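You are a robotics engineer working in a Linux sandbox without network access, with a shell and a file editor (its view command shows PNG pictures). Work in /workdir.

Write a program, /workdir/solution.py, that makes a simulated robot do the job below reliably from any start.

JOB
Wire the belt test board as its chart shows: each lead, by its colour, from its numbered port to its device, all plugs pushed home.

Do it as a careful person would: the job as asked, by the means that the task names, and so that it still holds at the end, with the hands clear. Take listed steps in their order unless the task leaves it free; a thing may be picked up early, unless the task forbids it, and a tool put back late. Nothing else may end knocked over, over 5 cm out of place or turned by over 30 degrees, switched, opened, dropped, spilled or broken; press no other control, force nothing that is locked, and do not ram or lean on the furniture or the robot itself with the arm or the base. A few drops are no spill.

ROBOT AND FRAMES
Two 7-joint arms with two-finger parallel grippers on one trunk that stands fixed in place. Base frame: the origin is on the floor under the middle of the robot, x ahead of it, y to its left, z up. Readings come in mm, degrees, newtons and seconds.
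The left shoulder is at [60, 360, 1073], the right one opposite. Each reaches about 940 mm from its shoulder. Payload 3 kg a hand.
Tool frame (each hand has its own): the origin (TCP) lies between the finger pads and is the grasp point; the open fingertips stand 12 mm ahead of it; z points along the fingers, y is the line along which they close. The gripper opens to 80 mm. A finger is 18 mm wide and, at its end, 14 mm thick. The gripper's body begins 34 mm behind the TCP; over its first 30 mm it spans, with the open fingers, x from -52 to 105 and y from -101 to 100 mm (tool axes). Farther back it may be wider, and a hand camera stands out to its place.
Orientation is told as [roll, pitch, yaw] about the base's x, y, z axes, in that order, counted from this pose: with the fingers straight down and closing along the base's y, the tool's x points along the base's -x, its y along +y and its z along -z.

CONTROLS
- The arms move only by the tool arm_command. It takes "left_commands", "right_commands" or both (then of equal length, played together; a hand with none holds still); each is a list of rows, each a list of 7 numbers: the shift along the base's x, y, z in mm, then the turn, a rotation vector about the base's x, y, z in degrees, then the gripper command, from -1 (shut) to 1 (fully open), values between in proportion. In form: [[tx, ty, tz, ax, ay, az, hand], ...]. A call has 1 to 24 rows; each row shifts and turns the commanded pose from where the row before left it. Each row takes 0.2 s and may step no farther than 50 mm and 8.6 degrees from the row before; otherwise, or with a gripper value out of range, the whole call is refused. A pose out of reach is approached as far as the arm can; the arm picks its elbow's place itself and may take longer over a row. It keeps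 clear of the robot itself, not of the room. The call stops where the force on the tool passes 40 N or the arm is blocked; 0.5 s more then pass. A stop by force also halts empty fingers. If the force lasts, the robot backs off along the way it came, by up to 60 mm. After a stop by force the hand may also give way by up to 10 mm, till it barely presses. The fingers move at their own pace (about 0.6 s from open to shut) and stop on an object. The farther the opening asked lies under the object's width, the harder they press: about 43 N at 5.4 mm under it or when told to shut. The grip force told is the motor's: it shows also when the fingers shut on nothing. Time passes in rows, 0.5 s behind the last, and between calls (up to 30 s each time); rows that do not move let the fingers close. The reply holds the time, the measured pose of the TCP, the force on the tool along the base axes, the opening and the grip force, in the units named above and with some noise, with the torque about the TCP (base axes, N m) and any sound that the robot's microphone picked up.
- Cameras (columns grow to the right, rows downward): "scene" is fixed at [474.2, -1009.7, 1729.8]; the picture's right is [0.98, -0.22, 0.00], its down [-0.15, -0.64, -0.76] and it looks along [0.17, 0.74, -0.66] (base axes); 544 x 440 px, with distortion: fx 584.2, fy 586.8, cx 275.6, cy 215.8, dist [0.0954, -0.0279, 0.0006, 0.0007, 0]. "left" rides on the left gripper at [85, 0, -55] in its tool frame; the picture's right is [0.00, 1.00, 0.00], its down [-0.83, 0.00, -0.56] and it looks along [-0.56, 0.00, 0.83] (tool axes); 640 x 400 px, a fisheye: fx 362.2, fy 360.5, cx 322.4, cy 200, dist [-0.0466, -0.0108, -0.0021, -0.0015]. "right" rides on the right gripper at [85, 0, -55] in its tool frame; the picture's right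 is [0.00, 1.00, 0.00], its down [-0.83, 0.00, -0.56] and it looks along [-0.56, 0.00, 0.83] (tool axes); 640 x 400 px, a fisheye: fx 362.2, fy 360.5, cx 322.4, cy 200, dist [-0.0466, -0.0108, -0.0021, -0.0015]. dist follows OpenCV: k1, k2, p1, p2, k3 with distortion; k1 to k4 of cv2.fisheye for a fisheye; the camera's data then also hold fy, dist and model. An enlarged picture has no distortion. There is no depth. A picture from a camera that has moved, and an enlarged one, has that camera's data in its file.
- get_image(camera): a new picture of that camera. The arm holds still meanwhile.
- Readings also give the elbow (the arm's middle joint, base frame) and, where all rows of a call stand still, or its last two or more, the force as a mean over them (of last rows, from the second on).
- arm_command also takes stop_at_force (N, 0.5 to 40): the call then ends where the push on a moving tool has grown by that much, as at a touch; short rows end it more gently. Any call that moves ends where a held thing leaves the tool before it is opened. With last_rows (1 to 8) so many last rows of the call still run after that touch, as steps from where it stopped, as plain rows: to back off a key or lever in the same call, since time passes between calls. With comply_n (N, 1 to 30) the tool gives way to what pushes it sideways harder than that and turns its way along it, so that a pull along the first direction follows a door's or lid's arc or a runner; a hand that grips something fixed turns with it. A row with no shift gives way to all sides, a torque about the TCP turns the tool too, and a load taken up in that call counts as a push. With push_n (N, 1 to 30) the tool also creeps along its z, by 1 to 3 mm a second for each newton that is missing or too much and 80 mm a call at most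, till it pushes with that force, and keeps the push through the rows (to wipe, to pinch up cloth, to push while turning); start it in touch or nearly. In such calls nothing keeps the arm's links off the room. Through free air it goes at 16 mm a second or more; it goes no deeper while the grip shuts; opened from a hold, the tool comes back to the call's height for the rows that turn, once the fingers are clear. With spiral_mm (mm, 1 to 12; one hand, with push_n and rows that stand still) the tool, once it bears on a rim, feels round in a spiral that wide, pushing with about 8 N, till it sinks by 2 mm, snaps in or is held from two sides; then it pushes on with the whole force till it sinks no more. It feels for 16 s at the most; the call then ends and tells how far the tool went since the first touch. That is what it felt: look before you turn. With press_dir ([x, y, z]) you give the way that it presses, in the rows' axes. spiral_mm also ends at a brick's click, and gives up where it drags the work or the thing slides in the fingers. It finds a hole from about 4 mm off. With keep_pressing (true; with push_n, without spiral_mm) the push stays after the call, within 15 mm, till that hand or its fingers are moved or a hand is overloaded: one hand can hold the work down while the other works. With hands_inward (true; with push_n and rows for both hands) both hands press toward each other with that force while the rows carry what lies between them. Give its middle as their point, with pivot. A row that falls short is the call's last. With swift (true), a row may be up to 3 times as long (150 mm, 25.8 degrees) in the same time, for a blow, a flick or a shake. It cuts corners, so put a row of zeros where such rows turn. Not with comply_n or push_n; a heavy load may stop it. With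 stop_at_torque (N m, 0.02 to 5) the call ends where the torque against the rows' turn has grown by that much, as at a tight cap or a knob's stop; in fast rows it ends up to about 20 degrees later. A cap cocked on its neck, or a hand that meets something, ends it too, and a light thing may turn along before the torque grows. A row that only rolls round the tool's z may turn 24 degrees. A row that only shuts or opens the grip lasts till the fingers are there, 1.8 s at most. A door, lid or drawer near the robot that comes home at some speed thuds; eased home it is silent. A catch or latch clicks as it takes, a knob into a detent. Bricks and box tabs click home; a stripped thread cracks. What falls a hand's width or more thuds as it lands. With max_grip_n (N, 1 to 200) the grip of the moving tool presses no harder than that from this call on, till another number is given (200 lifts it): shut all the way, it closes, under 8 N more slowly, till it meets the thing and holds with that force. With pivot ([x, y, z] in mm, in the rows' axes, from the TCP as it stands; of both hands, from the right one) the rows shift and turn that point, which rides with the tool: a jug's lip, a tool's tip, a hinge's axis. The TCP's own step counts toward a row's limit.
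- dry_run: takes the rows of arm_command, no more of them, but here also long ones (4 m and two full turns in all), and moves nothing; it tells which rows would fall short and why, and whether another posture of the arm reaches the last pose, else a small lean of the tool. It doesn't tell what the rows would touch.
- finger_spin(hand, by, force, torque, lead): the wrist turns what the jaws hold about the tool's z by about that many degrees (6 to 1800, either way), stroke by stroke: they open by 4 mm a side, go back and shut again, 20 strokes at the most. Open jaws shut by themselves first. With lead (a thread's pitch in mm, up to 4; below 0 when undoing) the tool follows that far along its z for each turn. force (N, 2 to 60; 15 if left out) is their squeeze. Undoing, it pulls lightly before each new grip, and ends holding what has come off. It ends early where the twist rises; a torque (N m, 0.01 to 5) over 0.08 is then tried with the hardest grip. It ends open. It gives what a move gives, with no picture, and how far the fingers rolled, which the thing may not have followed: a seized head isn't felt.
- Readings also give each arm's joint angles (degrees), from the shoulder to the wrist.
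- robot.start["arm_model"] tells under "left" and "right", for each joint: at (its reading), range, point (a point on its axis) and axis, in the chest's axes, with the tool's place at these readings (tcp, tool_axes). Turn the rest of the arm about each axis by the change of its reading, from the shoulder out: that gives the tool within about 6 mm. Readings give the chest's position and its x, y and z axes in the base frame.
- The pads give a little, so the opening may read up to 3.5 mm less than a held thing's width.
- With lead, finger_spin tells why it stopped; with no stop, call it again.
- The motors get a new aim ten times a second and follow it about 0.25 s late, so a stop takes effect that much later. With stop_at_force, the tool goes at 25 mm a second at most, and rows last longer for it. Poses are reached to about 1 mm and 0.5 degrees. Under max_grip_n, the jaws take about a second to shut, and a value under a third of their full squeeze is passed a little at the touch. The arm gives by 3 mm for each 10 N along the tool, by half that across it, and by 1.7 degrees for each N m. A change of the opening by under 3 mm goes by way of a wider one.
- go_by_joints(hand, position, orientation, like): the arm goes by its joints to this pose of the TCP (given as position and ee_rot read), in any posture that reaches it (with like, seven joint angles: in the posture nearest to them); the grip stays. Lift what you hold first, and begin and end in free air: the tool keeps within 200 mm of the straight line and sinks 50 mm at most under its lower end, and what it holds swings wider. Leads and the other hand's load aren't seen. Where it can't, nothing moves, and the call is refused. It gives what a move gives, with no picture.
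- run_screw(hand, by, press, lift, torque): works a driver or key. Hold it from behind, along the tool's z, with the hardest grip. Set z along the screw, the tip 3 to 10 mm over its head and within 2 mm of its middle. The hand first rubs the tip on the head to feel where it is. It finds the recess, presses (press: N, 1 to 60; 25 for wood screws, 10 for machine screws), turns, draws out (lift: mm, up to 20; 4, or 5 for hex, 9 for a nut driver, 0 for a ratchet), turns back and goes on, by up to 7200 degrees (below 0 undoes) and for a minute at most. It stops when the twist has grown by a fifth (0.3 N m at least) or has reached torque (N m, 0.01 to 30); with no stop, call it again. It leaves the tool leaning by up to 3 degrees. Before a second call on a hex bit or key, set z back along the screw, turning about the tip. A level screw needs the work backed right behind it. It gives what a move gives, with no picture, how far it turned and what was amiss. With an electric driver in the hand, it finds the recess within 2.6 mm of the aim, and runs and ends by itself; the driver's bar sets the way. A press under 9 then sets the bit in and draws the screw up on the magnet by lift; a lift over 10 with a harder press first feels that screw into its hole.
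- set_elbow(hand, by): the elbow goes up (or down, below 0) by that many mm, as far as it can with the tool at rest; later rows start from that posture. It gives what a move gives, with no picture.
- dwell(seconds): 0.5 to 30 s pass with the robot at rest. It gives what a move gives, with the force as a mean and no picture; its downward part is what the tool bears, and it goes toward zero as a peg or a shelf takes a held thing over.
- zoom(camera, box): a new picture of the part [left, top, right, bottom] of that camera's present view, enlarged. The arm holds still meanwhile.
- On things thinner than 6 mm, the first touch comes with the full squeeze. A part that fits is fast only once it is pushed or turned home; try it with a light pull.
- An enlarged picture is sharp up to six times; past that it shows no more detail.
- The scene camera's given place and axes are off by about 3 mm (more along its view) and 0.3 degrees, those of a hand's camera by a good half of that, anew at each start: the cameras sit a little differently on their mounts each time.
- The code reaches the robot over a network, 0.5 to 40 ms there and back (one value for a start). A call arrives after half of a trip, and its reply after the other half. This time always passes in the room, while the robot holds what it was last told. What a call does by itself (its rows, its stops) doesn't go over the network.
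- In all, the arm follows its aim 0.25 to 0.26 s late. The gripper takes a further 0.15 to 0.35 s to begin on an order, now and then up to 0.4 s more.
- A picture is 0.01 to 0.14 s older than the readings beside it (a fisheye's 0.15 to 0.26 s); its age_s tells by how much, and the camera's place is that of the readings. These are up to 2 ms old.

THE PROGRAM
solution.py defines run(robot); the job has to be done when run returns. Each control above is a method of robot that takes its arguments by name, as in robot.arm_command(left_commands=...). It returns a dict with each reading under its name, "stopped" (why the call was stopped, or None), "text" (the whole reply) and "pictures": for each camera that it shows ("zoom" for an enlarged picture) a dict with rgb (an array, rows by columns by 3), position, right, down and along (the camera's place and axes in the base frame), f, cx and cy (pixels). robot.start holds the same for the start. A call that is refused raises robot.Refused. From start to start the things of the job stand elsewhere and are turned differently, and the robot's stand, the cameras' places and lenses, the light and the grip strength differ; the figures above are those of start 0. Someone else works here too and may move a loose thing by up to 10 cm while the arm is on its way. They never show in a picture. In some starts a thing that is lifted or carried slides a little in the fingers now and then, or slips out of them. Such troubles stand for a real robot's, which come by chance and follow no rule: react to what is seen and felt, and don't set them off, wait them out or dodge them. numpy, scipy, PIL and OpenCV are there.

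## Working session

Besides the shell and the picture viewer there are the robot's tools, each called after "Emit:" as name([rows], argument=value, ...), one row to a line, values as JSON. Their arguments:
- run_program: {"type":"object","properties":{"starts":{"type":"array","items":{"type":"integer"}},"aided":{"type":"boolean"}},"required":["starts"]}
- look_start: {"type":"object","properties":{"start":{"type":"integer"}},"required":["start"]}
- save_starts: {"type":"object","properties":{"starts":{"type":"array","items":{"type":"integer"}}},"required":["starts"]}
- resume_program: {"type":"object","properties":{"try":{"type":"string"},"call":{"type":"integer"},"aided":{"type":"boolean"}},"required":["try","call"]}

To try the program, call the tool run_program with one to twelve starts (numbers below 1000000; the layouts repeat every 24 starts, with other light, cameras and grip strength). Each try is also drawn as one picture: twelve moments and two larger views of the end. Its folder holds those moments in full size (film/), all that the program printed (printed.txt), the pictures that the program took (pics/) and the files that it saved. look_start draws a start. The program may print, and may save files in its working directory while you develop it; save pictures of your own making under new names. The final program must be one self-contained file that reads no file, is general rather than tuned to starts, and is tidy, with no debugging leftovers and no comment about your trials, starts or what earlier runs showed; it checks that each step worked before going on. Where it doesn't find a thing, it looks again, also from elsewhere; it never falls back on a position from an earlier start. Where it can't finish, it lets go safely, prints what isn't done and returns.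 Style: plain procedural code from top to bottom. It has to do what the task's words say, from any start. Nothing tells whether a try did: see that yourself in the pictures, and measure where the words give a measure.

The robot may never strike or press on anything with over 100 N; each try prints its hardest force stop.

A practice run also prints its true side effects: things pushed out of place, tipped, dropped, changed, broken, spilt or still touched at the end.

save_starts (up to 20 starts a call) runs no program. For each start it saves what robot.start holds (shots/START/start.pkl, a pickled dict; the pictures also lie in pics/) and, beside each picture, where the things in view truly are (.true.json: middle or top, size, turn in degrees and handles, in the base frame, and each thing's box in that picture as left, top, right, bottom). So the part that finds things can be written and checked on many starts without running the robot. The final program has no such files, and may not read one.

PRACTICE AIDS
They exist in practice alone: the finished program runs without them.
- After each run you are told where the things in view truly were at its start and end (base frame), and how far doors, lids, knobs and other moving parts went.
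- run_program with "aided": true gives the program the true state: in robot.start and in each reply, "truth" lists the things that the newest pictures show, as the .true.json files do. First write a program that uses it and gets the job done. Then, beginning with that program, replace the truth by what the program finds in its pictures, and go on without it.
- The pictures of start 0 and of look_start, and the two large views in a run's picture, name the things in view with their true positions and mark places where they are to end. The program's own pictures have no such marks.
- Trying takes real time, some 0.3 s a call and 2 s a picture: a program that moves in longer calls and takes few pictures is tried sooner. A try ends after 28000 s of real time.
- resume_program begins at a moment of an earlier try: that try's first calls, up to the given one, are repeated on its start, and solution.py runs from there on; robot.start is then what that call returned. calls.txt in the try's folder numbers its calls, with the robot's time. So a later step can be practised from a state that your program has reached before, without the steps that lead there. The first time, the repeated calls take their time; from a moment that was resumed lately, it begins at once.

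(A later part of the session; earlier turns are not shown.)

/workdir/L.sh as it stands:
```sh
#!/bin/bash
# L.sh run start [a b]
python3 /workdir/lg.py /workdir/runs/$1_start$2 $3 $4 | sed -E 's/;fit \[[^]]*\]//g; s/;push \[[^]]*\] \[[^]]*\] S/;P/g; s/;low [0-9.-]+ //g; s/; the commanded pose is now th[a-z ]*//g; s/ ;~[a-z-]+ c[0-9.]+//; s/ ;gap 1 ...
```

Emit:
run_program(starts=[124,131,137,141,138,120,121,123,129,133,140,142])

```text
start 124: the program ran to its end; ended at 969 s after 564 calls; force stops 0; side effects: none; picture: runs/039_start124/film.png
truly, at the start (base frame, mm): yellow lead middle [751.0, 321.0, 743.0]; yellow plug middle [691.0, 206.0, 747.0], turned -37.0 degrees; yellow plug middle [729.0, 177.0, 747.0], turned 142.0 degrees; green lead middle [633.0, -388.0, 744.0]; green plug middle [576.0, -253.0, 747.0], turned 15.0 degrees; green plug middle [618.0, -248.0, 747.0], turned 15.0 degrees; orange lead middle [620.0, 319.0, 743.0]; orange plug middle [573.0, 184.0, 747.0], turned -9.0 degrees; orange plug middle [620.0, 176.0, 747.0], turned 170.0 degrees; blue lead middle [685.0, -391.0, 744.0]; blue plug middle [673.0, -250.0, 747.0], turned 175.0 degrees; blue plug middle [721.0, -251.0, 747.0], turned 175.0 degrees; purple lead middle [644.0, 82.0, 743.0]; purple plug middle [649.0, -53.0, 747.0], turned 18.0 degrees; purple plug middle [695.0, -39.0, 747.0], turned -163.0 degrees
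truly, at the end (base frame, mm): yellow lead middle [688.0, -47.0, 779.0]; yellow plug middle [770.0, 84.0, 792.0], turned 103.0 degrees; yellow plug middle [770.0, -175.0, 792.0], turned -91.0 degrees; green lead middle [664.0, 188.0, 774.0]; green plug middle [770.0, 42.0, 792.0], turned -88.0 degrees; green plug middle [770.0, 335.0, 792.0], turned -91.0 degrees; orange lead middle [674.0, -168.0, 772.0]; orange plug middle [770.0, 0.0, 792.0], turned 92.0 degrees; orange plug middle [770.0, -345.0, 792.0], turned 93.0 degrees; blue lead middle [660.0, 82.0, 777.0]; blue plug middle [770.0, -42.0, 792.0], turned -89.0 degrees; blue plug middle [770.0, 210.0, 792.0], turned -89.0 degrees; purple lead middle [657.0, -189.0, 763.0]; purple plug middle [770.0, -255.0, 792.0], turned 96.0 degrees; purple plug middle [770.0, -84.0, 792.0], turned -108.0 degrees
All leads are wired as the chart shows, and all plugs were seen to be home.
end 968.6 turns 21

start 131: the program ran to its end; ended at 1328 s after 726 calls; force stops 1, the hardest at 40 N; side effects: none; picture: runs/039_start131/film.png
truly, at the start (base frame, mm): yellow lead middle [756.0, 345.0, 743.0]; yellow plug middle [696.0, 218.0, 747.0], turned -22.0 degrees; yellow plug middle [741.0, 200.0, 747.0], turned 158.0 degrees; green lead middle [628.0, -450.0, 743.0]; green plug middle [582.0, -314.0, 747.0], turned 32.0 degrees; green plug middle [629.0, -307.0, 747.0], turned 10.0 degrees; orange lead middle [627.0, 277.0, 743.0]; orange plug middle [575.0, 144.0, 747.0], turned -11.0 degrees; orange plug middle [621.0, 134.0, 747.0], turned 168.0 degrees; blue lead middle [744.0, -366.0, 743.0]; blue plug middle [701.0, -231.0, 747.0], turned -170.0 degrees; blue plug middle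 [748.0, -222.0, 747.0], turned -170.0 degrees; purple lead middle [705.0, 62.0, 743.0]; purple plug middle [639.0, -66.0, 747.0], turned -17.0 degrees; purple plug middle [685.0, -80.0, 747.0], turned 162.0 degrees
truly, at the end (base frame, mm): yellow lead middle [667.0, -94.0, 775.0]; yellow plug middle [770.0, 34.0, 792.0], turned -92.0 degrees; yellow plug middle [770.0, -225.0, 792.0], turned -90.0 degrees; green lead middle [668.0, 139.0, 776.0]; green plug middle [770.0, -8.0, 792.0], turned -94.0 degrees; green plug middle [770.0, 285.0, 792.0], turned -93.0 degrees; orange lead middle [676.0, -222.0, 774.0]; orange plug middle [770.0, -50.0, 792.0], turned -142.0 degrees; orange plug middle [770.0, -395.0, 792.0], turned -89.0 degrees; blue lead middle [678.0, 62.0, 779.0]; blue plug middle [770.0, -92.0, 792.0], turned 38.0 degrees; blue plug middle [770.0, 160.0, 792.0], turned 90.0 degrees; purple lead middle [718.0, -296.0, 787.0]; purple plug middle [770.0, -305.0, 792.0], turned 97.0 degrees; purple plug middle [770.0, -134.0, 792.0], turned 89.0 degrees
All leads are wired as the chart shows, and all plugs were seen to be home.
end 1327.7 turns 29

start 137: the program ran to its end; ended at 971 s after 587 calls; force stops 0; side effects: none; picture: runs/039_start137/film.png
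truly, at the start (base frame, mm): yellow lead middle [762.0, 388.0, 743.0]; yellow plug middle [699.0, 272.0, 747.0], turned -34.0 degrees; yellow plug middle [738.0, 244.0, 747.0], turned 145.0 degrees; green lead middle [610.0, -329.0, 743.0]; green plug middle [568.0, -192.0, 747.0], turned 31.0 degrees; green plug middle [616.0, -186.0, 747.0], turned 8.0 degrees; orange lead middle [686.0, 241.0, 743.0]; orange plug middle [697.0, 150.0, 747.0], turned -33.0 degrees; orange plug middle [737.0, 123.0, 747.0], turned 146.0 degrees; blue lead middle [740.0, -364.0, 743.0]; blue plug middle [677.0, -239.0, 747.0], turned -157.0 degrees; blue plug middle [721.0, -220.0, 747.0], turned -158.0 degrees; purple lead middle [611.0, 67.0, 743.0]; purple plug middle [573.0, -71.0, 747.0], turned -5.0 degrees; purple plug middle [620.0, -76.0, 747.0], turned 174.0 degrees
truly, at the end (base frame, mm): yellow lead middle [687.0, -72.0, 775.0]; yellow plug middle [770.0, 84.0, 792.0], turned -91.0 degrees; yellow plug middle [770.0, -175.0, 792.0], turned 98.0 degrees; green lead middle [659.0, 185.0, 776.0]; green plug middle [770.0, 42.0, 792.0], turned 92.0 degrees; green plug middle [770.0, 335.0, 792.0], turned -88.0 degrees; orange lead middle [692.0, -167.0, 780.0]; orange plug middle [770.0, 0.0, 792.0], turned -46.0 degrees; orange plug middle [770.0, -345.0, 792.0], turned 88.0 degrees; blue lead middle [678.0, 87.0, 783.0]; blue plug middle [770.0, 210.0, 792.0], turned 90.0 degrees; blue plug middle [770.0, -42.0, 792.0], turned 94.0 degrees; purple lead middle [641.0, -179.0, 763.0]; purple plug middle [770.0, -255.0, 792.0], turned -92.0 degrees; purple plug middle [770.0, -84.0, 792.0], turned 91.0 degrees
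All leads are wired as the chart shows, and all plugs were seen to be home.
end 971.2 turns 22

start 141: the program ran to its end; ended at 962 s after 542 calls; force stops 0; side effects: none; picture: runs/039_start141/film.png
truly, at the start (base frame, mm): yellow lead middle [736.0, 263.0, 743.0]; yellow plug middle [685.0, 131.0, 747.0], turned -14.0 degrees; yellow plug middle [731.0, 119.0, 747.0], turned 166.0 degrees; green lead middle [703.0, -260.0, 743.0]; green plug middle [702.0, -116.0, 747.0], turned 170.0 degrees; green plug middle [749.0, -124.0, 747.0], turned -9.0 degrees; orange lead middle [584.0, 378.0, 743.0]; orange plug middle [573.0, 235.0, 747.0], turned 6.0 degrees; orange plug middle [621.0, 240.0, 747.0], turned -175.0 degrees; blue lead middle [665.0, -336.0, 744.0]; blue plug middle [677.0, -193.0, 747.0], turned -15.0 degrees; blue plug middle [724.0, -206.0, 747.0], turned -14.0 degrees; purple lead middle [643.0, 92.0, 743.0]; purple plug middle [652.0, -52.0, 747.0], turned 14.0 degrees; purple plug middle [699.0, -41.0, 747.0], turned -167.0 degrees
truly, at the end (base frame, mm): yellow lead middle [680.0, -61.0, 778.0]; yellow plug middle [770.0, 84.0, 792.0], turned 108.0 degrees; yellow plug middle [770.0, -175.0, 792.0], turned -88.0 degrees; green lead middle [659.0, 182.0, 775.0]; green plug middle [770.0, 42.0, 792.0], turned -88.0 degrees; green plug middle [770.0, 334.0, 793.0], turned -90.0 degrees; orange lead middle [678.0, -172.0, 776.0]; orange plug middle [770.0, 0.0, 792.0], turned -99.0 degrees; orange plug middle [770.0, -345.0, 792.0], turned -94.0 degrees; blue lead middle [673.0, 86.0, 780.0]; blue plug middle [770.0, -42.0, 792.0], turned 90.0 degrees; blue plug middle [770.0, 210.0, 792.0],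 turned -89.0 degrees; purple lead middle [638.0, -169.0, 763.0]; purple plug middle [770.0, -255.0, 792.0], turned -97.0 degrees; purple plug middle [770.0, -84.0, 791.0], turned 97.0 degrees
All leads are wired as the chart shows, and all plugs were seen to be home.
end 962.3 turns 18

start 138: the program ran to its end; ended at 1109 s after 577 calls; force stops 0; side effects: none; picture: runs/039_start138/film.png
truly, at the start (base frame, mm): yellow lead middle [692.0, 475.0, 743.0]; yellow plug middle [674.0, 333.0, 747.0], turned 3.0 degrees; yellow plug middle [721.0, 335.0, 747.0], turned -178.0 degrees; green lead middle [692.0, -325.0, 744.0]; green plug middle [696.0, -182.0, 747.0], turned 169.0 degrees; green plug middle [743.0, -191.0, 747.0], turned 169.0 degrees; orange lead middle [620.0, 504.0, 743.0]; orange plug middle [582.0, 366.0, 747.0], turned -5.0 degrees; orange plug middle [629.0, 361.0, 747.0], turned 174.0 degrees; blue lead middle [684.0, -221.0, 743.0]; blue plug middle [679.0, -78.0, 747.0], turned 172.0 degrees; blue plug middle [727.0, -84.0, 747.0], turned 171.0 degrees; purple lead middle [676.0, 155.0, 743.0]; purple plug middle [575.0, 53.0, 747.0], turned -35.0 degrees; purple plug middle [614.0, 25.0, 747.0], turned 144.0 degrees
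truly, at the end (base frame, mm): yellow lead middle [672.0, 55.0, 770.0]; yellow plug middle [770.0, 184.0, 792.0], turned -127.0 degrees; yellow plug middle [770.0, -75.0, 792.0], turned 89.0 degrees; green lead middle [658.0, 278.0, 765.0]; green plug middle [770.0, 435.0, 792.0], turned -93.0 degrees; green plug middle [770.0, 142.0, 792.0], turned -90.0 degrees; orange lead middle [679.0, -71.0, 776.0]; orange plug middle [770.0, 100.0, 792.0], turned 96.0 degrees; orange plug middle [770.0, -245.0, 792.0], turned -91.0 degrees; blue lead middle [671.0, 185.0, 777.0]; blue plug middle [770.0, 58.0, 792.0], turned 92.0 degrees; blue plug middle [770.0, 310.0, 792.0], turned -88.0 degrees; purple lead middle [644.0, -92.0, 765.0]; purple plug middle [770.0, -155.0, 792.0], turned 93.0 degrees; purple plug middle [770.0, 16.0, 792.0], turned 91.0 degrees
All leads are wired as the chart shows, and all plugs were seen to be home.
end 1108.6 turns 21

start 120: the program ran to its end; ended at 935 s after 520 calls; force stops 0; side effects: none; picture: runs/039_start120/film.png
truly, at the start (base frame, mm): yellow lead middle [710.0, 349.0, 743.0]; yellow plug middle [683.0, 208.0, 747.0], turned -1.0 degrees; yellow plug middle [731.0, 207.0, 747.0], turned 178.0 degrees; green lead middle [543.0, -318.0, 741.0]; green plug middle [573.0, -178.0, 747.0], turned -23.0 degrees; green plug middle [617.0, -196.0, 747.0], turned -23.0 degrees; orange lead middle [641.0, 374.0, 743.0]; orange plug middle [586.0, 242.0, 747.0], turned -12.0 degrees; orange plug middle [632.0, 231.0, 747.0], turned 167.0 degrees; blue lead middle [641.0, -333.0, 743.0]; blue plug middle [683.0, -196.0, 747.0], turned 153.0 degrees; blue plug middle [725.0, -217.0, 747.0],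 turned 152.0 degrees; purple lead middle [561.0, 84.0, 743.0]; purple plug middle [605.0, -53.0, 747.0], turned -152.0 degrees; purple plug middle [647.0, -30.0, 747.0], turned -152.0 degrees
truly, at the end (base frame, mm): yellow lead middle [672.0, -47.0, 776.0]; yellow plug middle [770.0, 84.0, 792.0], turned 92.0 degrees; yellow plug middle [770.0, -175.0, 792.0], turned 94.0 degrees; green lead middle [681.0, 187.0, 779.0]; green plug middle [770.0, 335.0, 792.0], turned 90.0 degrees; green plug middle [770.0, 42.0, 792.0], turned -90.0 degrees; orange lead middle [677.0, -172.0, 776.0]; orange plug middle [770.0, 0.0, 792.0], turned -91.0 degrees; orange plug middle [770.0, -345.0, 791.0], turned -98.0 degrees; blue lead middle [656.0, 85.0, 779.0]; blue plug middle [770.0, -42.0, 792.0], turned -90.0 degrees; blue plug middle [770.0, 210.0, 792.0], turned -88.0 degrees; purple lead middle [638.0, -165.0, 764.0]; purple plug middle [770.0, -255.0, 792.0], turned -87.0 degrees; purple plug middle [770.0, -84.0, 792.0], turned 92.0 degrees
All leads are wired as the chart shows, and all plugs were seen to be home.
end 935.0 turns 18

start 121: the program ran to its end; ended at 874 s after 481 calls; force stops 0; side effects: none; picture: runs/039_start121/film.png
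truly, at the start (base frame, mm): yellow lead middle [626.0, 355.0, 743.0]; yellow plug middle [687.0, 225.0, 747.0], turned 35.0 degrees; yellow plug middle [726.0, 252.0, 747.0], turned -146.0 degrees; green lead middle [571.0, -326.0, 743.0]; green plug middle [559.0, -183.0, 747.0], turned 19.0 degrees; green plug middle [607.0, -187.0, 747.0], turned -4.0 degrees; orange lead middle [704.0, 236.0, 745.0]; orange plug middle [678.0, 97.0, 747.0], turned 0.0 degrees; orange plug middle [726.0, 96.0, 747.0], turned 180.0 degrees; blue lead middle [746.0, -360.0, 743.0]; blue plug middle [679.0, -243.0, 747.0], turned -146.0 degrees; blue plug middle [719.0, -217.0, 747.0], turned -149.0 degrees; purple lead middle [656.0, 87.0, 743.0]; purple plug middle [641.0, -44.0, 747.0], turned -14.0 degrees; purple plug middle [687.0, -56.0, 747.0], turned 165.0 degrees
truly, at the end (base frame, mm): yellow lead middle [678.0, -63.0, 782.0]; yellow plug middle [770.0, 84.0, 792.0], turned 91.0 degrees; yellow plug middle [770.0, -175.0, 792.0], turned 89.0 degrees; green lead middle [666.0, 189.0, 776.0]; green plug middle [770.0, 42.0, 792.0], turned 86.0 degrees; green plug middle [770.0, 335.0, 792.0], turned -90.0 degrees; orange lead middle [667.0, -172.0, 773.0]; orange plug middle [770.0, -345.0, 792.0], turned 88.0 degrees; orange plug middle [770.0, 0.0, 792.0], turned 92.0 degrees; blue lead middle [661.0, 81.0, 777.0]; blue plug middle [770.0, -42.0, 792.0], turned -89.0 degrees; blue plug middle [770.0, 210.0, 792.0], turned 93.0 degrees; purple lead middle [642.0, -187.0, 763.0]; purple plug middle [770.0, -255.0, 792.0], turned 91.0 degrees; purple plug middle [770.0, -84.0, 792.0], turned -95.0 degrees
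All leads are wired as the chart shows, and all plugs were seen to be home.
end 874.4 turns 17

start 123: the program ran to its end; ended at 791 s after 463 calls; force stops 0; side effects: none; picture: runs/039_start123/film.png
truly, at the start (base frame, mm): yellow lead middle [693.0, 271.0, 743.0]; yellow plug middle [691.0, 128.0, 747.0], turned 9.0 degrees; yellow plug middle [738.0, 135.0, 747.0], turned -172.0 degrees; green lead middle [622.0, -397.0, 743.0]; green plug middle [570.0, -258.0, 747.0], turned -167.0 degrees; green plug middle [619.0, -257.0, 747.0], turned -170.0 degrees; orange lead middle [626.0, 358.0, 743.0]; orange plug middle [578.0, 223.0, 747.0], turned -9.0 degrees; orange plug middle [625.0, 215.0, 747.0], turned 170.0 degrees; blue lead middle [633.0, -317.0, 748.0]; blue plug middle [707.0, -183.0, 747.0], turned 146.0 degrees; blue plug middle [732.0, -232.0, 747.0], turned 154.0 degrees; purple lead middle [517.0, 78.0, 725.0]; purple plug middle [572.0, -52.0, 747.0], turned -146.0 degrees; purple plug middle [611.0, -24.0, 747.0], turned -143.0 degrees
truly, at the end (base frame, mm): yellow lead middle [673.0, -49.0, 776.0]; yellow plug middle [770.0, 84.0, 792.0], turned 92.0 degrees; yellow plug middle [770.0, -175.0, 792.0], turned 92.0 degrees; green lead middle [667.0, 189.0, 775.0]; green plug middle [770.0, 42.0, 792.0], turned 85.0 degrees; green plug middle [770.0, 335.0, 792.0], turned -89.0 degrees; orange lead middle [680.0, -173.0, 777.0]; orange plug middle [770.0, 0.0, 792.0], turned 96.0 degrees; orange plug middle [770.0, -345.0, 792.0], turned 92.0 degrees; blue lead middle [676.0, 84.0, 784.0]; blue plug middle [770.0, 210.0, 792.0], turned -85.0 degrees; blue plug middle [770.0, -42.0, 792.0],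 turned -87.0 degrees; purple lead middle [638.0, -166.0, 765.0]; purple plug middle [770.0, -255.0, 792.0], turned -91.0 degrees; purple plug middle [770.0, -84.0, 792.0], turned 91.0 degrees
All leads are wired as the chart shows, and all plugs were seen to be home.
end 791.3 turns 16

start 129: the program ran to its end; ended at 910 s after 537 calls; force stops 0; side effects: none; picture: runs/039_start129/film.png
truly, at the start (base frame, mm): yellow lead middle [685.0, 317.0, 748.0]; yellow plug middle [674.0, 174.0, 747.0], turned 7.0 degrees; yellow plug middle [721.0, 180.0, 747.0], turned -173.0 degrees; green lead middle [559.0, -353.0, 743.0]; green plug middle [576.0, -211.0, 747.0], turned -16.0 degrees; green plug middle [622.0, -225.0, 747.0], turned -16.0 degrees; orange lead middle [692.0, 426.0, 743.0]; orange plug middle [650.0, 289.0, 747.0], turned -7.0 degrees; orange plug middle [698.0, 283.0, 747.0], turned 172.0 degrees; blue lead middle [691.0, -360.0, 743.0]; blue plug middle [690.0, -217.0, 747.0], turned 171.0 degrees; blue plug middle [737.0, -225.0, 747.0], turned 170.0 degrees; purple lead middle [658.0, 112.0, 743.0]; purple plug middle [625.0, -4.0, 747.0], turned -33.0 degrees; purple plug middle [665.0, -30.0, 747.0], turned 146.0 degrees
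truly, at the end (base frame, mm): yellow lead middle [685.0, -54.0, 779.0]; yellow plug middle [770.0, 84.0, 792.0], turned -124.0 degrees; yellow plug middle [770.0, -175.0, 792.0], turned 89.0 degrees; green lead middle [671.0, 189.0, 780.0]; green plug middle [770.0, 335.0, 792.0], turned 91.0 degrees; green plug middle [770.0, 42.0, 792.0], turned -92.0 degrees; orange lead middle [679.0, -171.0, 775.0]; orange plug middle [770.0, 0.0, 792.0], turned 93.0 degrees; orange plug middle [770.0, -345.0, 792.0], turned 90.0 degrees; blue lead middle [657.0, 83.0, 778.0]; blue plug middle [770.0, -42.0, 792.0], turned -89.0 degrees; blue plug middle [770.0, 210.0, 792.0], turned -90.0 degrees; purple lead middle [646.0, -196.0, 764.0]; purple plug middle [770.0, -255.0, 792.0], turned -90.0 degrees; purple plug middle [770.0, -84.0, 792.0], turned -91.0 degrees
All leads are wired as the chart shows, and all plugs were seen to be home.
end 910.4 turns 19

start 133: the program ran to its end; ended at 903 s after 508 calls; force stops 0; side effects: none; picture: runs/039_start133/film.png
truly, at the start (base frame, mm): yellow lead middle [708.0, 298.0, 743.0]; yellow plug middle [682.0, 157.0, 747.0], turned -1.0 degrees; yellow plug middle [729.0, 156.0, 747.0], turned 179.0 degrees; green lead middle [567.0, -320.0, 743.0]; green plug middle [578.0, -177.0, 747.0], turned -12.0 degrees; green plug middle [624.0, -188.0, 747.0], turned -13.0 degrees; orange lead middle [570.0, 384.0, 743.0]; orange plug middle [592.0, 243.0, 747.0], turned 20.0 degrees; orange plug middle [637.0, 258.0, 747.0], turned -162.0 degrees; blue lead middle [704.0, -365.0, 743.0]; blue plug middle [677.0, -225.0, 747.0], turned -179.0 degrees; blue plug middle [725.0, -223.0, 747.0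], turned -180.0 degrees; purple lead middle [675.0, 114.0, 743.0]; purple plug middle [662.0, 0.0, 747.0], turned -29.0 degrees; purple plug middle [704.0, -23.0, 747.0], turned 150.0 degrees
truly, at the end (base frame, mm): yellow lead middle [668.0, -45.0, 773.0]; yellow plug middle [770.0, 84.0, 792.0], turned 97.0 degrees; yellow plug middle [770.0, -175.0, 792.0], turned -90.0 degrees; green lead middle [667.0, 188.0, 775.0]; green plug middle [770.0, 42.0, 792.0], turned -91.0 degrees; green plug middle [770.0, 335.0, 792.0], turned -90.0 degrees; orange lead middle [690.0, -181.0, 772.0]; orange plug middle [770.0, 0.0, 792.0], turned 90.0 degrees; orange plug middle [770.0, -345.0, 792.0], turned 90.0 degrees; blue lead middle [656.0, 83.0, 777.0]; blue plug middle [770.0, -42.0, 792.0], turned -91.0 degrees; blue plug middle [770.0, 210.0, 791.0], turned -76.0 degrees; purple lead middle [647.0, -196.0, 760.0]; purple plug middle [770.0, -255.0, 792.0], turned 96.0 degrees; purple plug middle [770.0, -84.0, 792.0], turned -118.0 degrees
All leads are wired as the chart shows, and all plugs were seen to be home.
end 902.7 turns 19

start 140: the program ran to its end; ended at 879 s after 506 calls; force stops 0; side effects: none; picture: runs/039_start140/film.png
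truly, at the start (base frame, mm): yellow lead middle [679.0, 325.0, 743.0]; yellow plug middle [695.0, 182.0, 747.0], turned 17.0 degrees; yellow plug middle [741.0, 196.0, 747.0], turned -164.0 degrees; green lead middle [572.0, -341.0, 744.0]; green plug middle [560.0, -192.0, 747.0], turned 171.0 degrees; green plug middle [607.0, -210.0, 748.0], turned -166.0 degrees; orange lead middle [581.0, 344.0, 743.0]; orange plug middle [565.0, 202.0, 747.0], turned 4.0 degrees; orange plug middle [613.0, 205.0, 747.0], turned -177.0 degrees; blue lead middle [626.0, -316.0, 744.0]; blue plug middle [651.0, -175.0, 747.0], turned -13.0 degrees; blue plug middle [693.0, -191.0, 747.0], turned -20.0 degrees; purple lead middle [579.0, 33.0, 743.0]; purple plug middle [597.0, -109.0, 747.0], turned 18.0 degrees; purple plug middle [643.0, -95.0, 747.0], turned -163.0 degrees
truly, at the end (base frame, mm): yellow lead middle [667.0, -46.0, 776.0]; yellow plug middle [770.0, 84.0, 792.0], turned -91.0 degrees; yellow plug middle [770.0, -175.0, 792.0], turned 132.0 degrees; green lead middle [663.0, 187.0, 774.0]; green plug middle [770.0, 42.0, 792.0], turned -83.0 degrees; green plug middle [770.0, 335.0, 792.0], turned -90.0 degrees; orange lead middle [670.0, -173.0, 773.0]; orange plug middle [770.0, -345.0, 792.0], turned -98.0 degrees; orange plug middle [770.0, 0.0, 792.0], turned 90.0 degrees; blue lead middle [661.0, 82.0, 778.0]; blue plug middle [770.0, -42.0, 792.0], turned -65.0 degrees; blue plug middle [770.0, 210.0, 792.0], turned -86.0 degrees; purple lead middle [638.0, -169.0, 763.0]; purple plug middle [770.0, -255.0, 792.0], turned -161.0 degrees; purple plug middle [770.0, -84.0, 792.0], turned 93.0 degrees
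All leads are wired as the chart shows, and all plugs were seen to be home.
end 879.4 turns 18

start 142: the program ran to its end; ended at 938 s after 560 calls; force stops 0; side effects: none; picture: runs/039_start142/film.png
truly, at the start (base frame, mm): yellow lead middle [650.0, 244.0, 748.0]; yellow plug middle [694.0, 109.0, 747.0], turned 28.0 degrees; yellow plug middle [735.0, 131.0, 747.0], turned -152.0 degrees; green lead middle [567.0, -337.0, 743.0]; green plug middle [578.0, -194.0, 747.0], turned -13.0 degrees; green plug middle [625.0, -206.0, 747.0], turned -13.0 degrees; orange lead middle [679.0, 336.0, 743.0]; orange plug middle [581.0, 231.0, 747.0], turned -33.0 degrees; orange plug middle [621.0, 204.0, 747.0], turned 146.0 degrees; blue lead middle [687.0, -367.0, 743.0]; blue plug middle [697.0, -224.0, 747.0], turned 166.0 degrees; blue plug middle [744.0, -235.0, 747.0], turned 165.0 degrees; purple lead middle [623.0, 120.0, 743.0]; purple plug middle [563.0, -2.0, 747.0], turned 3.0 degrees; purple plug middle [611.0, 0.0, 747.0], turned -178.0 degrees
truly, at the end (base frame, mm): yellow lead middle [678.0, -60.0, 781.0]; yellow plug middle [770.0, 84.0, 792.0], turned 91.0 degrees; yellow plug middle [770.0, -175.0, 792.0], turned 86.0 degrees; green lead middle [666.0, 188.0, 776.0]; green plug middle [770.0, 42.0, 792.0], turned 86.0 degrees; green plug middle [770.0, 335.0, 792.0], turned -94.0 degrees; orange lead middle [672.0, -165.0, 773.0]; orange plug middle [770.0, 0.0, 792.0], turned 92.0 degrees; orange plug middle [770.0, -345.0, 792.0], turned 90.0 degrees; blue lead middle [657.0, 83.0, 777.0]; blue plug middle [770.0, -42.0, 792.0], turned -90.0 degrees; blue plug middle [770.0, 210.0, 792.0], turned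 -90.0 degrees; purple lead middle [656.0, -153.0, 764.0]; purple plug middle [770.0, -255.0, 792.0], turned 90.0 degrees; purple plug middle [770.0, -84.0, 793.0], turned 59.0 degrees
All leads are wired as the chart shows, and all plugs were seen to be home.
end 938.4 turns 20
```

```bash
cd /workdir; for s in 124 131 137 141 138 120 121 123 129 133 140 142; do echo "== $s"; grep -E "STOP|HARD|CRASH|anew|outside|again|^short" runs/039_start$s/log.txt | cut -c1-190; done; echo; W=2000 ./L.sh 039 131 | sed -E 's/;ELBOW[^;]*//g; s/;unwind[^;P]*//g' | cut -c1-230
```

```text
== 124
push [12.2  0.4 -0.5] [-2.1  0.5 -0.4] stopped in row 3 (right hand): it sank and bears again, or is held from two sides; the commanded pose is now the measured one True
anew purple
outside [-314. -275.  130.] [ -55. -256.   59.]
push [11.7  0.5  0.1] [-0.9 -0.5 -1.3] stopped in row 3 (right hand): it sank and bears again, or is held from two sides; the commanded pose is now the measured one True
push [11.9  0.9 -0.1] [0.2 0.1 0.3] stopped in row 3 (right hand): it sank and bears again, or is held from two sides; the commanded pose is now the measured one True
push [11.8  0.2  0.4] [-1.2  0.8 -0.3] stopped in row 3 (left hand): it sank and bears again, or is held from two sides; the commanded pose is now the measured one True
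push [11.   0.6  0.1] [-2.   0.1 -0.1] stopped in row 3 (right hand): it sank and bears again, or is held from two sides; the commanded pose is now the measured one True
push [11.1  0.1  0.3] [-1.3  0.4  0.5] stopped in row 3 (left hand): it sank and bears again, or is held from two sides; the commanded pose is now the measured one True
push [11.1  0.8  0. ] [-1.5  0.2 -0.5] stopped in row 3 (right hand): it sank and bears again, or is held from two sides; the commanded pose is now the measured one True
push [13.   1.  -0.4] [-1.7 -0.3  0. ] stopped in row 3 (right hand): it sank and bears again, or is held from two sides; the commanded pose is now the measured one True
push [12.4  0.6 -0.2] [-1.3 -0.1  0. ] stopped in row 3 (left hand): it sank and bears again, or is held from two sides; the commanded pose is now the measured one True
push [12.2  0.5  0.1] [-1.4 -0.9  0.1] stopped in row 3 (right hand): it sank and bears again, or is held from two sides; the commanded pose is now the measured one True
push [11.9 -0.1 -0.3] [-1.3  0.6 -0.2] stopped in row 3 (left hand): it sank and bears again, or is held from two sides; the commanded pose is now the measured one True
== 131
push [12.1  0.2 -0.3] [-0.3  0.8 -1.2] stopped in row 3 (right hand): it sank and bears again, or is held from two sides; the commanded pose is now the measured one True
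anew purple
outside [-314. -239.  130.] [ -56. -255.   59.]
push [12.1  0.2 -0.7] [-0.  -0.1 -1.2] stopped in row 3 (right hand): it sank and bears again, or is held from two sides; the commanded pose is now the measured one True
anew purple
outside [-314. -245.  130.] [ -56. -255.   60.]
push [11.5  0.6 -0.4] [-1.8  0.6 -0.7] stopped in row 3 (right hand): it sank and bears again, or is held from two sides; the commanded pose is now the measured one True
push [12.6  0.4 -0.3] [-1.1 -0.2  0.3] stopped in row 3 (right hand): it sank and bears again, or is held from two sides; the commanded pose is now the measured one True
push [11.1  0.7  0.3] [-1.3  1.1  0.3] stopped in row 3 (left hand): it sank and bears again, or is held from two sides; the commanded pose is now the measured one True
anew orange
outside [-314.   15.  130.] [-55.  -1.  60.]
push [11.8  0.8  0. ] [-1.2 -0.1  0. ] stopped in row 3 (right hand): it sank and bears again, or is held from two sides; the commanded pose is now the measured one True
push [11.5 -0.3  0.1] [-0.7  0.7 -1.3] stopped in row 3 (right hand): it sank and bears again, or is held from two sides; the commanded pose is now the measured one True
anew purple
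push [12.   0.9 -0.4] [-2.5 -0.1 -1. ] stopped in row 3 (right hand): it sank and bears again, or is held from two sides; the commanded pose is now the measured one True
push [12.3  0.5 -0.1] [-1.6 -0.2  0.3] stopped in row 3 (right hand): it sank and bears again, or is held from two sides; the commanded pose is now the measured one True
push [11.7  0.4 -0. ] [ 0.1  2.  -0.5] stopped in row 3 (left hand): it sank and bears again, or is held from two sides; the commanded pose is now the measured one True
STOP n509 in row 1 (right hand): the force on the tool passed its limit at 40 N (t [610.5, -178.2, 753.9] [0.0, -10.2, -86.1]
push [12.   0.3 -0.2] [-1.1  0.  -0.1] stopped in row 3 (right hand): it sank and bears again, or is held from two sides; the commanded pose is now the measured one True
push [12.9  0.9 -0.9] [-2.4  0.3  0.8] stopped in row 3 (right hand): it sank and bears again, or is held from two sides; the commanded pose is now the measured one True
push [13.8  0.9 -0.2] [ 0.3  0.6 -0.9] stopped in row 3 (left hand): it sank and bears again, or is held from two sides; the commanded pose is now the measured one True
push [12.5  0.8 -0.5] [ 0.4  0.6 -0.7] stopped in row 3 (right hand): it sank and bears again, or is held from two sides; the commanded pose is now the measured one True
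push [12.6  0.5 -0. ] [-0.7 -0.6 -0.3] stopped in row 3 (left hand): it sank and bears again, or is held from two sides; the commanded pose is now the measured one True
== 137
push [12.   0.4 -0.4] [-2.1  0.7  0. ] stopped in row 3 (right hand): it sank and bears again, or is held from two sides; the commanded pose is now the measured one True
push [11.8  0.7 -0. ] [-0.5  1.6 -1.1] stopped in row 3 (right hand): it sank and bears again, or is held from two sides; the commanded pose is now the measured one True
push [11.8  0.5  0.3] [-0.9 -0.  -1.1] stopped in row 3 (left hand): it sank and bears again, or is held from two sides; the commanded pose is now the measured one True
push [10.9  0.7 -0. ] [-2.3  0.4 -0.2] stopped in row 3 (right hand): it sank and bears again, or is held from two sides; the commanded pose is now the measured one True
push [11.7  0.   0.5] [-1.8  1.5  0.4] stopped in row 3 (left hand): it sank and bears again, or is held from two sides; the commanded pose is now the measured one True
push [11.4  0.1  0. ] [-0.9 -0.8  0.6] stopped in row 3 (right hand): it sank and bears again, or is held from two sides; the commanded pose is now the measured one True
push [11.7  0.8 -0. ] [-1.1 -1.5 -0.2] stopped in row 3 (right hand): it sank and bears again, or is held from two sides; the commanded pose is now the measured one True
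push [11.5  0.5  0.1] [-0.1  1.6 -0.6] stopped in row 3 (left hand): it sank and bears again, or is held from two sides; the commanded pose is now the measured one True
push [12.5  0.7 -0.4] [-1.3 -0.5 -1.1] stopped in row 3 (right hand): it sank and bears again, or is held from two sides; the commanded pose is now the measured one True
push [12.5  0.7 -0.5] [-2.1  0.3 -0.3] stopped in row 3 (left hand): it sank and bears again, or is held from two sides; the commanded pose is now the measured one True
== 141
push [10.8  0.5 -0.2] [-0.5  0.8  0. ] stopped in row 3 (right hand): it sank and bears again, or is held from two sides; the commanded pose is now the measured one True
push [11.1 -0.3 -0.6] [-3.5 -0.6  1.2] stopped in row 3 (right hand): it sank and bears again, or is held from two sides; the commanded pose is now the measured one True
push [10.2  0.1  0.5] [ 0.1 -0.9 -1.7] stopped in row 3 (left hand): it sank and bears again, or is held from two sides; the commanded pose is now the measured one True
push [9.9 0.1 0.2] [-1.5 -0.2  1.3] stopped in row 3 (right hand): it sank and bears again, or is held from two sides; the commanded pose is now the measured one True
push [10.7  0.3  0.6] [-1.1  0.4  1. ] stopped in row 3 (left hand): it sank and bears again, or is held from two sides; the commanded pose is now the measured one True
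anew yellow
outside [-314.   69.  130.] [-55.  84.  60.]
push [10.8 -0.3 -0.3] [-0.1 -0.3 -1. ] stopped in row 3 (left hand): it sank and bears again, or is held from two sides; the commanded pose is now the measured one True
push [11.   0.7  0.4] [-1.5 -0.6 -0.4] stopped in row 3 (right hand): it sank and bears again, or is held from two sides; the commanded pose is now the measured one True
push [12.4  0.3  0. ] [-2.  -0.8  0.2] stopped in row 3 (right hand): it sank and bears again, or is held from two sides; the commanded pose is now the measured one True
push [11.2  0.3  0.3] [-0.8 -0.7 -1.2] stopped in row 3 (left hand): it sank and bears again, or is held from two sides; the commanded pose is now the measured one True
push [12.2  0.3  0.1] [-0.3 -1.   0.6] stopped in row 3 (right hand): it sank and bears again, or is held from two sides; the commanded pose is now the measured one True
push [11.1 -0.4 -3.3] [ 1.1 -0.8 -1.2] stopped in row 3 (left hand): it sank and bears again, or is held from two sides; the commanded pose is now the measured one True
again [-20.2  83.7  58.9] [-9.3  1.5  2.1] None
== 138
push [11.3  0.  -0.3] [-0.4  0.4  1. ] stopped in row 3 (right hand): it sank and bears again, or is held from two sides; the commanded pose is now the measured one True
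push [11.2  0.9 -0.2] [-2.   0.4 -0.9] stopped in row 3 (left hand): it sank and bears again, or is held from two sides; the commanded pose is now the measured one True
push [11.   0.4 -0.6] [-0.9  1.3 -0.4] stopped in row 3 (left hand): it sank and bears again, or is held from two sides; the commanded pose is now the measured one True
anew orange
outside [-314.   10.  130.] [-56.   0.  59.]
push [11.5  0.7 -0.6] [-0.3  0.2  0.4] stopped in row 3 (left hand): it sank and bears again, or is held from two sides; the commanded pose is now the measured one True
push [10.7  0.4  0.4] [-1.1 -0.1  1. ] stopped in row 3 (right hand): it sank and bears again, or is held from two sides; the commanded pose is now the measured one True
push [11.1  0.4 -0.3] [ 0.3  0.9 -1.5] stopped in row 3 (left hand): it sank and bears again, or is held from two sides; the commanded pose is now the measured one True
anew yellow
outside [-314.   98.  130.] [-55.  84.  61.]
push [11.   0.6 -0.2] [-0.8  0.4  0.8] stopped in row 3 (left hand): it sank and bears again, or is held from two sides; the commanded pose is now the measured one True
anew yellow
outside [-314.   90.  130.] [-56.  85.  60.]
push [11.1  0.8 -0.5] [-0.5  0.   0.3] stopped in row 3 (left hand): it sank and bears again, or is held from two sides; the commanded pose is now the measured one True
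push [11.1  0.6 -0.1] [-1.3 -0.3 -0.3] stopped in row 3 (left hand): it sank and bears again, or is held from two sides; the commanded pose is now the measured one True
push [12.2  0.2 -0.5] [-1.  -0.5  0.2] stopped in row 3 (right hand): it sank and bears again, or is held from two sides; the commanded pose is now the measured one True
push [11.4  0.6 -0.2] [-0.3 -0.3 -0.4] stopped in row 3 (left hand): it sank and bears again, or is held from two sides; the commanded pose is now the measured one True
outside [-314. -585.  130.] [  -3. -513.   60.]
push [12.   0.9 -0.8] [-1.2  0.6  0.5] stopped in row 3 (left hand): it sank and bears again, or is held from two sides; the commanded pose is now the measured one True
push [12.5  0.5 -0.3] [-0.4 -0.5 -0.9] stopped in row 3 (left hand): it sank and bears again, or is held from two sides; the commanded pose is now the measured one True
== 120
push [11.3 -0.1  1.1] [-0.6  0.2  0.2] stopped in row 3 (right hand): it sank and bears again, or is held from two sides; the commanded pose is now the measured one True
push [11.5  0.5  0.2] [-1.7  0.7  0.6] stopped in row 3 (right hand): it sank and bears again, or is held from two sides; the commanded pose is now the measured one True
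push [11.6  0.4 -0.3] [-0.6  1.  -0.5] stopped in row 3 (left hand): it sank and bears again, or is held from two sides; the commanded pose is now the measured one True
anew orange
outside [-314.   -6.  130.] [-56.  -0.  59.]
push [11.2  0.6  0.4] [-0.3 -0.3  0.4] stopped in row 3 (left hand): it sank and bears again, or is held from two sides; the commanded pose is now the measured one True
push [10.7  0.4 -0.1] [ 0.8  1.6 -1.6] stopped in row 3 (right hand): it sank and bears again, or is held from two sides; the commanded pose is now the measured one True
push [11.2  0.4 -0.3] [-2.3  0.1 -0.2] stopped in row 3 (left hand): it sank and bears again, or is held from two sides; the commanded pose is now the measured one True
push [11.1  0.5  0.1] [-0.5  0.4  0.5] stopped in row 3 (right hand): it sank and bears again, or is held from two sides; the commanded pose is now the measured one True
outside [-314. -585.  130.] [-145. -431.   59.]
push [12.   1.1 -0.3] [-1.4  0.6 -0.8] stopped in row 3 (right hand): it sank and bears again, or is held from two sides; the commanded pose is now the measured one True
push [13.   0.6 -0.7] [-0.   0.5 -2. ] stopped in row 3 (left hand): it sank and bears again, or is held from two sides; the commanded pose is now the measured one True
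push [11.9  0.4  0.4] [-2.7 -1.2  0.3] stopped in row 3 (right hand): it sank and bears again, or is held from two sides; the commanded pose is now the measured one True
push [11.2  0.9  0.4] [-0.9  1.9 -0.5] stopped in row 3 (left hand): it sank and bears again, or is held from two sides; the commanded pose is now the measured one True
== 121
push [11.7  0.8 -0.5] [-0.7  0.4 -0.9] stopped in row 3 (right hand): it sank and bears again, or is held from two sides; the commanded pose is now the measured one True
anew purple
outside [-314. -270.  130.] [ -55. -256.   60.]
push [11.5  0.4 -0.6] [-0.5  0.1 -0.9] stopped in row 3 (right hand): it sank and bears again, or is held from two sides; the commanded pose is now the measured one True
push [12.2  0.9  0.1] [-1.7 -1.4  0.5] stopped in row 3 (right hand): it sank and bears again, or is held from two sides; the commanded pose is now the measured one True
push [10.9 -0.1  1.8] [-0.8 -0.5 -1. ] stopped in row 3 (right hand): it sank and bears again, or is held from two sides; the commanded pose is now the measured one True
push [11.6  1.  -0.1] [-0.8 -0.6  0.3] stopped in row 3 (left hand): it sank and bears again, or is held from two sides; the commanded pose is now the measured one True
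push [11.6  0.7  0.1] [-0.9  0.4 -0.3] stopped in row 3 (left hand): it sank and bears again, or is held from two sides; the commanded pose is now the measured one True
push [11.9  0.8 -0.1] [-0.9  1.   0.1] stopped in row 3 (right hand): it sank and bears again, or is held from two sides; the commanded pose is now the measured one True
push [12.9  0.9 -0.8] [-1.9 -0.5  0.4] stopped in row 3 (right hand): it sank and bears again, or is held from two sides; the commanded pose is now the measured one True
push [12.5  0.8 -0.3] [-1.8 -0.9 -0.3] stopped in row 3 (left hand): it sank and bears again, or is held from two sides; the commanded pose is now the measured one True
push [12.1  0.3 -0.1] [-0.8  0.3  0.6] stopped in row 3 (right hand): it sank and bears again, or is held from two sides; the commanded pose is now the measured one True
push [12.4  0.6 -0.3] [-0.1  0.2 -0.7] stopped in row 3 (left hand): it sank and bears again, or is held from two sides; the commanded pose is now the measured one True
== 123
push [11.8  0.5  0.1] [-2.   0.1  0.4] stopped in row 3 (right hand): it sank and bears again, or is held from two sides; the commanded pose is now the measured one True
push [11.7  0.6  0.1] [-2.6  0.8 -0.9] stopped in row 3 (right hand): it sank and bears again, or is held from two sides; the commanded pose is now the measured one True
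push [11.1  0.4  0.2] [ 0.4 -0.6 -0.5] stopped in row 3 (left hand): it sank and bears again, or is held from two sides; the commanded pose is now the measured one True
push [10.8  0.5  0.3] [-1.1  0.4  0.2] stopped in row 3 (right hand): it sank and bears again, or is held from two sides; the commanded pose is now the measured one True
push [11.2  1.   0.2] [-0.6  0.7  0.3] stopped in row 3 (left hand): it sank and bears again, or is held from two sides; the commanded pose is now the measured one True
push [10.7  0.4  0.1] [-2.7  0.9  2.5] stopped in row 3 (right hand): it sank and bears again, or is held from two sides; the commanded pose is now the measured one True
push [12.2  0.7 -1. ] [-2.8  0.1 -1.3] stopped in row 3 (right hand): it sank and bears again, or is held from two sides; the commanded pose is now the measured one True
push [12.3  0.8 -0.6] [-0.3 -0.2 -1. ] stopped in row 3 (left hand): it sank and bears again, or is held from two sides; the commanded pose is now the measured one True
push [10.6  0.3 -0.5] [-1.5  0.2  0.8] stopped in row 3 (right hand): it sank and bears again, or is held from two sides; the commanded pose is now the measured one True
push [10.6 -1.  -2.3] [-2.2 -0.7 -0.3] stopped in row 3 (left hand): it sank and bears again, or is held from two sides; the commanded pose is now the measured one True
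== 129
push [12.2  0.4 -0.1] [-1.3 -0.6  1. ] stopped in row 3 (right hand): it sank and bears again, or is held from two sides; the commanded pose is now the measured one True
push [10.9  0.2 -0.1] [-1.8 -0.4 -0.1] stopped in row 3 (right hand): it sank and bears again, or is held from two sides; the commanded pose is now the measured one True
push [10.4  0.4  0.1] [ 0.2 -0.2 -0.6] stopped in row 3 (left hand): it sank and bears again, or is held from two sides; the commanded pose is now the measured one True
push [11.7  0.7  0.1] [ 0.6 -0.8 -1.1] stopped in row 3 (right hand): it sank and bears again, or is held from two sides; the commanded pose is now the measured one True
push [9.8 0.3 0.3] [-1.1 -0.3 -1. ] stopped in row 3 (left hand): it sank and bears again, or is held from two sides; the commanded pose is now the measured one True
push [11.2  0.4 -0.1] [-0.5  0.6 -0.3] stopped in row 3 (right hand): it sank and bears again, or is held from two sides; the commanded pose is now the measured one True
outside [-314. -585.  130.] [-187. -504.   60.]
push [12.9  0.7 -1. ] [-0.8  0.6  0.7] stopped in row 3 (right hand): it sank and bears again, or is held from two sides; the commanded pose is now the measured one True
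push [13.   0.5 -0.6] [-2.   0.3 -0.3] stopped in row 3 (left hand): it sank and bears again, or is held from two sides; the commanded pose is now the measured one True
push [12.3  0.5 -0.4] [-1.7  1.9 -0.2] stopped in row 3 (right hand): it sank and bears again, or is held from two sides; the commanded pose is now the measured one True
push [11.6  0.6 -0.5] [-0.7  0.2 -1.5] stopped in row 3 (left hand): it sank and bears again, or is held from two sides; the commanded pose is now the measured one True
== 133
push [12.3  0.3 -0.5] [ 0.1 -0.9 -0.7] stopped in row 3 (right hand): it sank and bears again, or is held from two sides; the commanded pose is now the measured one True
push [12.2  0.4 -0.4] [-0.  -0.5 -2.1] stopped in row 3 (right hand): it sank and bears again, or is held from two sides; the commanded pose is now the measured one True
push [10.8  0.2  0. ] [-0.2  0.4 -1.3] stopped in row 3 (left hand): it sank and bears again, or is held from two sides; the commanded pose is now the measured one True
anew orange
outside [-314.   14.  130.] [-56.  -1.  60.]
push [11.   0.3  0.5] [-1.3 -0.6  0. ] stopped in row 3 (right hand): it sank and bears again, or is held from two sides; the commanded pose is now the measured one True
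push [11.4  0.5  0.2] [-0.7  1.3  0.8] stopped in row 3 (right hand): it sank and bears again, or is held from two sides; the commanded pose is now the measured one True
push [10.7  0.5 -0. ] [-1.1  1.3 -1. ] stopped in row 3 (left hand): it sank and bears again, or is held from two sides; the commanded pose is now the measured one True
push [11.2  0.6  0.3] [-1.9 -0.4  1.4] stopped in row 3 (right hand): it sank and bears again, or is held from two sides; the commanded pose is now the measured one True
push [12.5  0.6  0. ] [-1.3 -0.3 -0.2] stopped in row 3 (right hand): it sank and bears again, or is held from two sides; the commanded pose is now the measured one True
push [13.2  1.  -0.4] [-2.2 -0.5  0.3] stopped in row 3 (left hand): it sank and bears again, or is held from two sides; the commanded pose is now the measured one True
push [11.9  0.4 -0.2] [-0.9 -0.6 -0.1] stopped in row 3 (right hand): it sank and bears again, or is held from two sides; the commanded pose is now the measured one True
push [11.6  0.5  0. ] [-1.4  0.6  1.3] stopped in row 3 (left hand): it sank and bears again, or is held from two sides; the commanded pose is now the measured one True
== 140
push [11.2  1.  -0.6] [-1.  -0.3  0. ] stopped in row 3 (right hand): it sank and bears again, or is held from two sides; the commanded pose is now the measured one True
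push [11.3  0.9 -0.5] [-1.5 -0.3  0.4] stopped in row 3 (right hand): it sank and bears again, or is held from two sides; the commanded pose is now the measured one True
push [11.6  0.6 -0. ] [-1.5  0.7 -1. ] stopped in row 3 (right hand): it sank and bears again, or is held from two sides; the commanded pose is now the measured one True
anew orange
outside [-314. -352.  130.] [ -56. -345.   60.]
push [10.4  0.5 -0.1] [-0.3 -1.4  0.3] stopped in row 3 (right hand): it sank and bears again, or is held from two sides; the commanded pose is now the measured one True
push [11.6  0.   0.4] [-1.8  0.7  0.2] stopped in row 3 (left hand): it sank and bears again, or is held from two sides; the commanded pose is now the measured one True
push [11.4  0.3  0.1] [-1.2  0.5  0.3] stopped in row 3 (left hand): it sank and bears again, or is held from two sides; the commanded pose is now the measured one True
push [11.5  1.1 -0. ] [-1.   0.1  0. ] stopped in row 3 (right hand): it sank and bears again, or is held from two sides; the commanded pose is now the measured one True
outside [-314. -585.  130.] [-190. -451.   61.]
push [11.3  1.1 -0.6] [-0.6 -0.1  0.8] stopped in row 3 (right hand): it sank and bears again, or is held from two sides; the commanded pose is now the measured one True
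push [12.2  0.4 -0.5] [-2.2  0.9  0.4] stopped in row 3 (left hand): it sank and bears again, or is held from two sides; the commanded pose is now the measured one True
push [11.1  0.4  0.1] [-0.9  0.7  0.9] stopped in row 3 (right hand): it sank and bears again, or is held from two sides; the commanded pose is now the measured one True
push [10.6  0.   0. ] [-1.8  1.5  0.3] stopped in row 3 (left hand): it sank and bears again, or is held from two sides; the commanded pose is now the measured one True
== 142
push [12.   1.  -0.2] [ 0.1 -0.6 -1.2] stopped in row 3 (right hand): it sank and bears again, or is held from two sides; the commanded pose is now the measured one True
push [11.9  0.5  0.2] [-2.  -0.2 -1. ] stopped in row 3 (right hand): it sank and bears again, or is held from two sides; the commanded pose is now the measured one True
push [11.6  0.5  0.1] [-0.6  0.3  0.3] stopped in row 3 (left hand): it sank and bears again, or is held from two sides; the commanded pose is now the measured one True
push [11.6  0.5  0.1] [-0.5  0.3  0. ] stopped in row 3 (right hand): it sank and bears again, or is held from two sides; the commanded pose is now the measured one True
push [11.7  0.4  0.4] [-1.1  1.   0.4] stopped in row 3 (left hand): it sank and bears again, or is held from two sides; the commanded pose is now the measured one True
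push [10.2  0.6 -0. ] [-2.1  0.4 -0.3] stopped in row 3 (right hand): it sank and bears again, or is held from two sides; the commanded pose is now the measured one True
push [12.5  0.9 -0.5] [-1.8 -1.6 -0.2] stopped in row 3 (right hand): it sank and bears again, or is held from two sides; the commanded pose is now the measured one True
push [12.9  0.8 -0.2] [ 0.9 -0.4 -1. ] stopped in row 3 (left hand): it sank and bears again, or is held from two sides; the commanded pose is now the measured one True
push [11.8  0.7 -0.2] [-1.1  0.1  0.9] stopped in row 3 (right hand): it sank and bears again, or is held from two sides; the commanded pose is now the measured one True
push [11.4  0.7  0. ] [-1.5  2.6  0.9] stopped in row 3 (left hand): it sank and bears again, or is held from two sides; the commanded pose is now the measured one True


1 t=60 R green>pull - c0.5 yaw 3 s1 w14 b245 at -144,-495 ;gap 3.4 
2 t=97 R blue>pull - c0.4 yaw -6 s-1 w14 b235 at -43,-410 ;gap 3.2 
3 t=134 R purple>-255 c1.4 yaw -76 s1 w36 at -141,-7 ;tow 55 2.0 False P N N ;anew purple ;tow 15 3.3 True ;outside [-314. -239. 130.] [ -56. -255. 59.] ;P True N N ;anew purple ;tow 55 3.6 True ;outside [-314. -245. 130.] [ -56. 
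8 t=382 R purple>-84 c0.0 yaw 73 s-1 w23 at -136,42 P
9 t=424 L orange>shift - c0.9 yaw -111 s-1 w14 b47 at -165,241 ;gap 3.1 ;shift [-139. 174. 14.] [-118. 221. 14.] 0.0
10 t=456 L orange>0 c0.0 yaw -105 s1 w23 at -206,200 ;tow 340 0.0 False P ;anew orange ;tow -330 3.8 True ;outside [-314. 15. 130.] [-55. -1. 60.] ;P True
13 t=622 R orange>-345 c5.1 yaw -20 s1 w70 b4 at -161,-195  1.0 >-160,-368,-90 ;seated purple -255 0.0 true  -0.0 ;inspect purple -255 true
14 t=667 R orange>-345 c0.0 yaw -76 s1 w23 at -141,-343 P N N ;anew purple ;tow 176 3.8 False  0.99 ;P True
17 t=774 R purple>-255 c0.0 yaw 42 s1 w23 at -142,-23 P
18 t=815 L yellow>shift - c3.5 yaw -86 s1 w19 b146 at -52,416 ;gap 3.3 ;shift [-130. 294. 14.] [-89. 409. 14.] 0.4
19 t=844 L yellow>84 c1.9 yaw -101 s1 w57 at -117,286 ;tow 414 0.1 False P
20 t=897 L yellow>-175 relay c0.0 yaw 71 s-1 w23 at -172,429 >-172,-128,-75 
21 t=935 R yellow>-175 c0.4 yaw -86 s1 w28 at -172,-126 ;STOP n509 in row 1 (right hand): the force on the tool passed its limit at 40 N (t [610.5, -178.2, 753.9] [0.0, -10.2, -86.1] ;gap 19.4
22 t=960 R yellow>-175 c4.7 yaw -85 s1 w62 at -188,-126 P
23 t=1004 R green>42 c0.0 yaw 92 s-1 w23 at -197,-444 ;tow -358 0.9 False P
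24 t=1064 R green>335 relay c1.4 yaw -96 s1 w28 at -136,-305 ;~none 
25 t=1082 R green>335 relay c5.8 yaw -95 s1 w62 at -153,-304 >-160,272,75
26 t=1123 L green>335 c0.0 yaw 89 s-1 w23 at -162,253 P
27 t=1163 R blue>-42 c0.0 yaw 89 s-1 w23 at -93,-519 ;tow -382 0.0 False P
28 t=1225 R blue>210 relay c0.0 yaw -87 s1 w23 at -176,-404 >-172,-128,-90
29 t=1258 L blue>210 c0.0 yaw -77 s1 w23 at -173,-127 P  1.0 ;inspect green 335 -1.04 true  1.0 ;inspect blue 210 -0.75 true  1.0 ;inspect yellow 84 -0.49 true  1.0 ;inspect green 42 -0.91 true  1.0 ;inspect orange 0 -0.93 true  1
```

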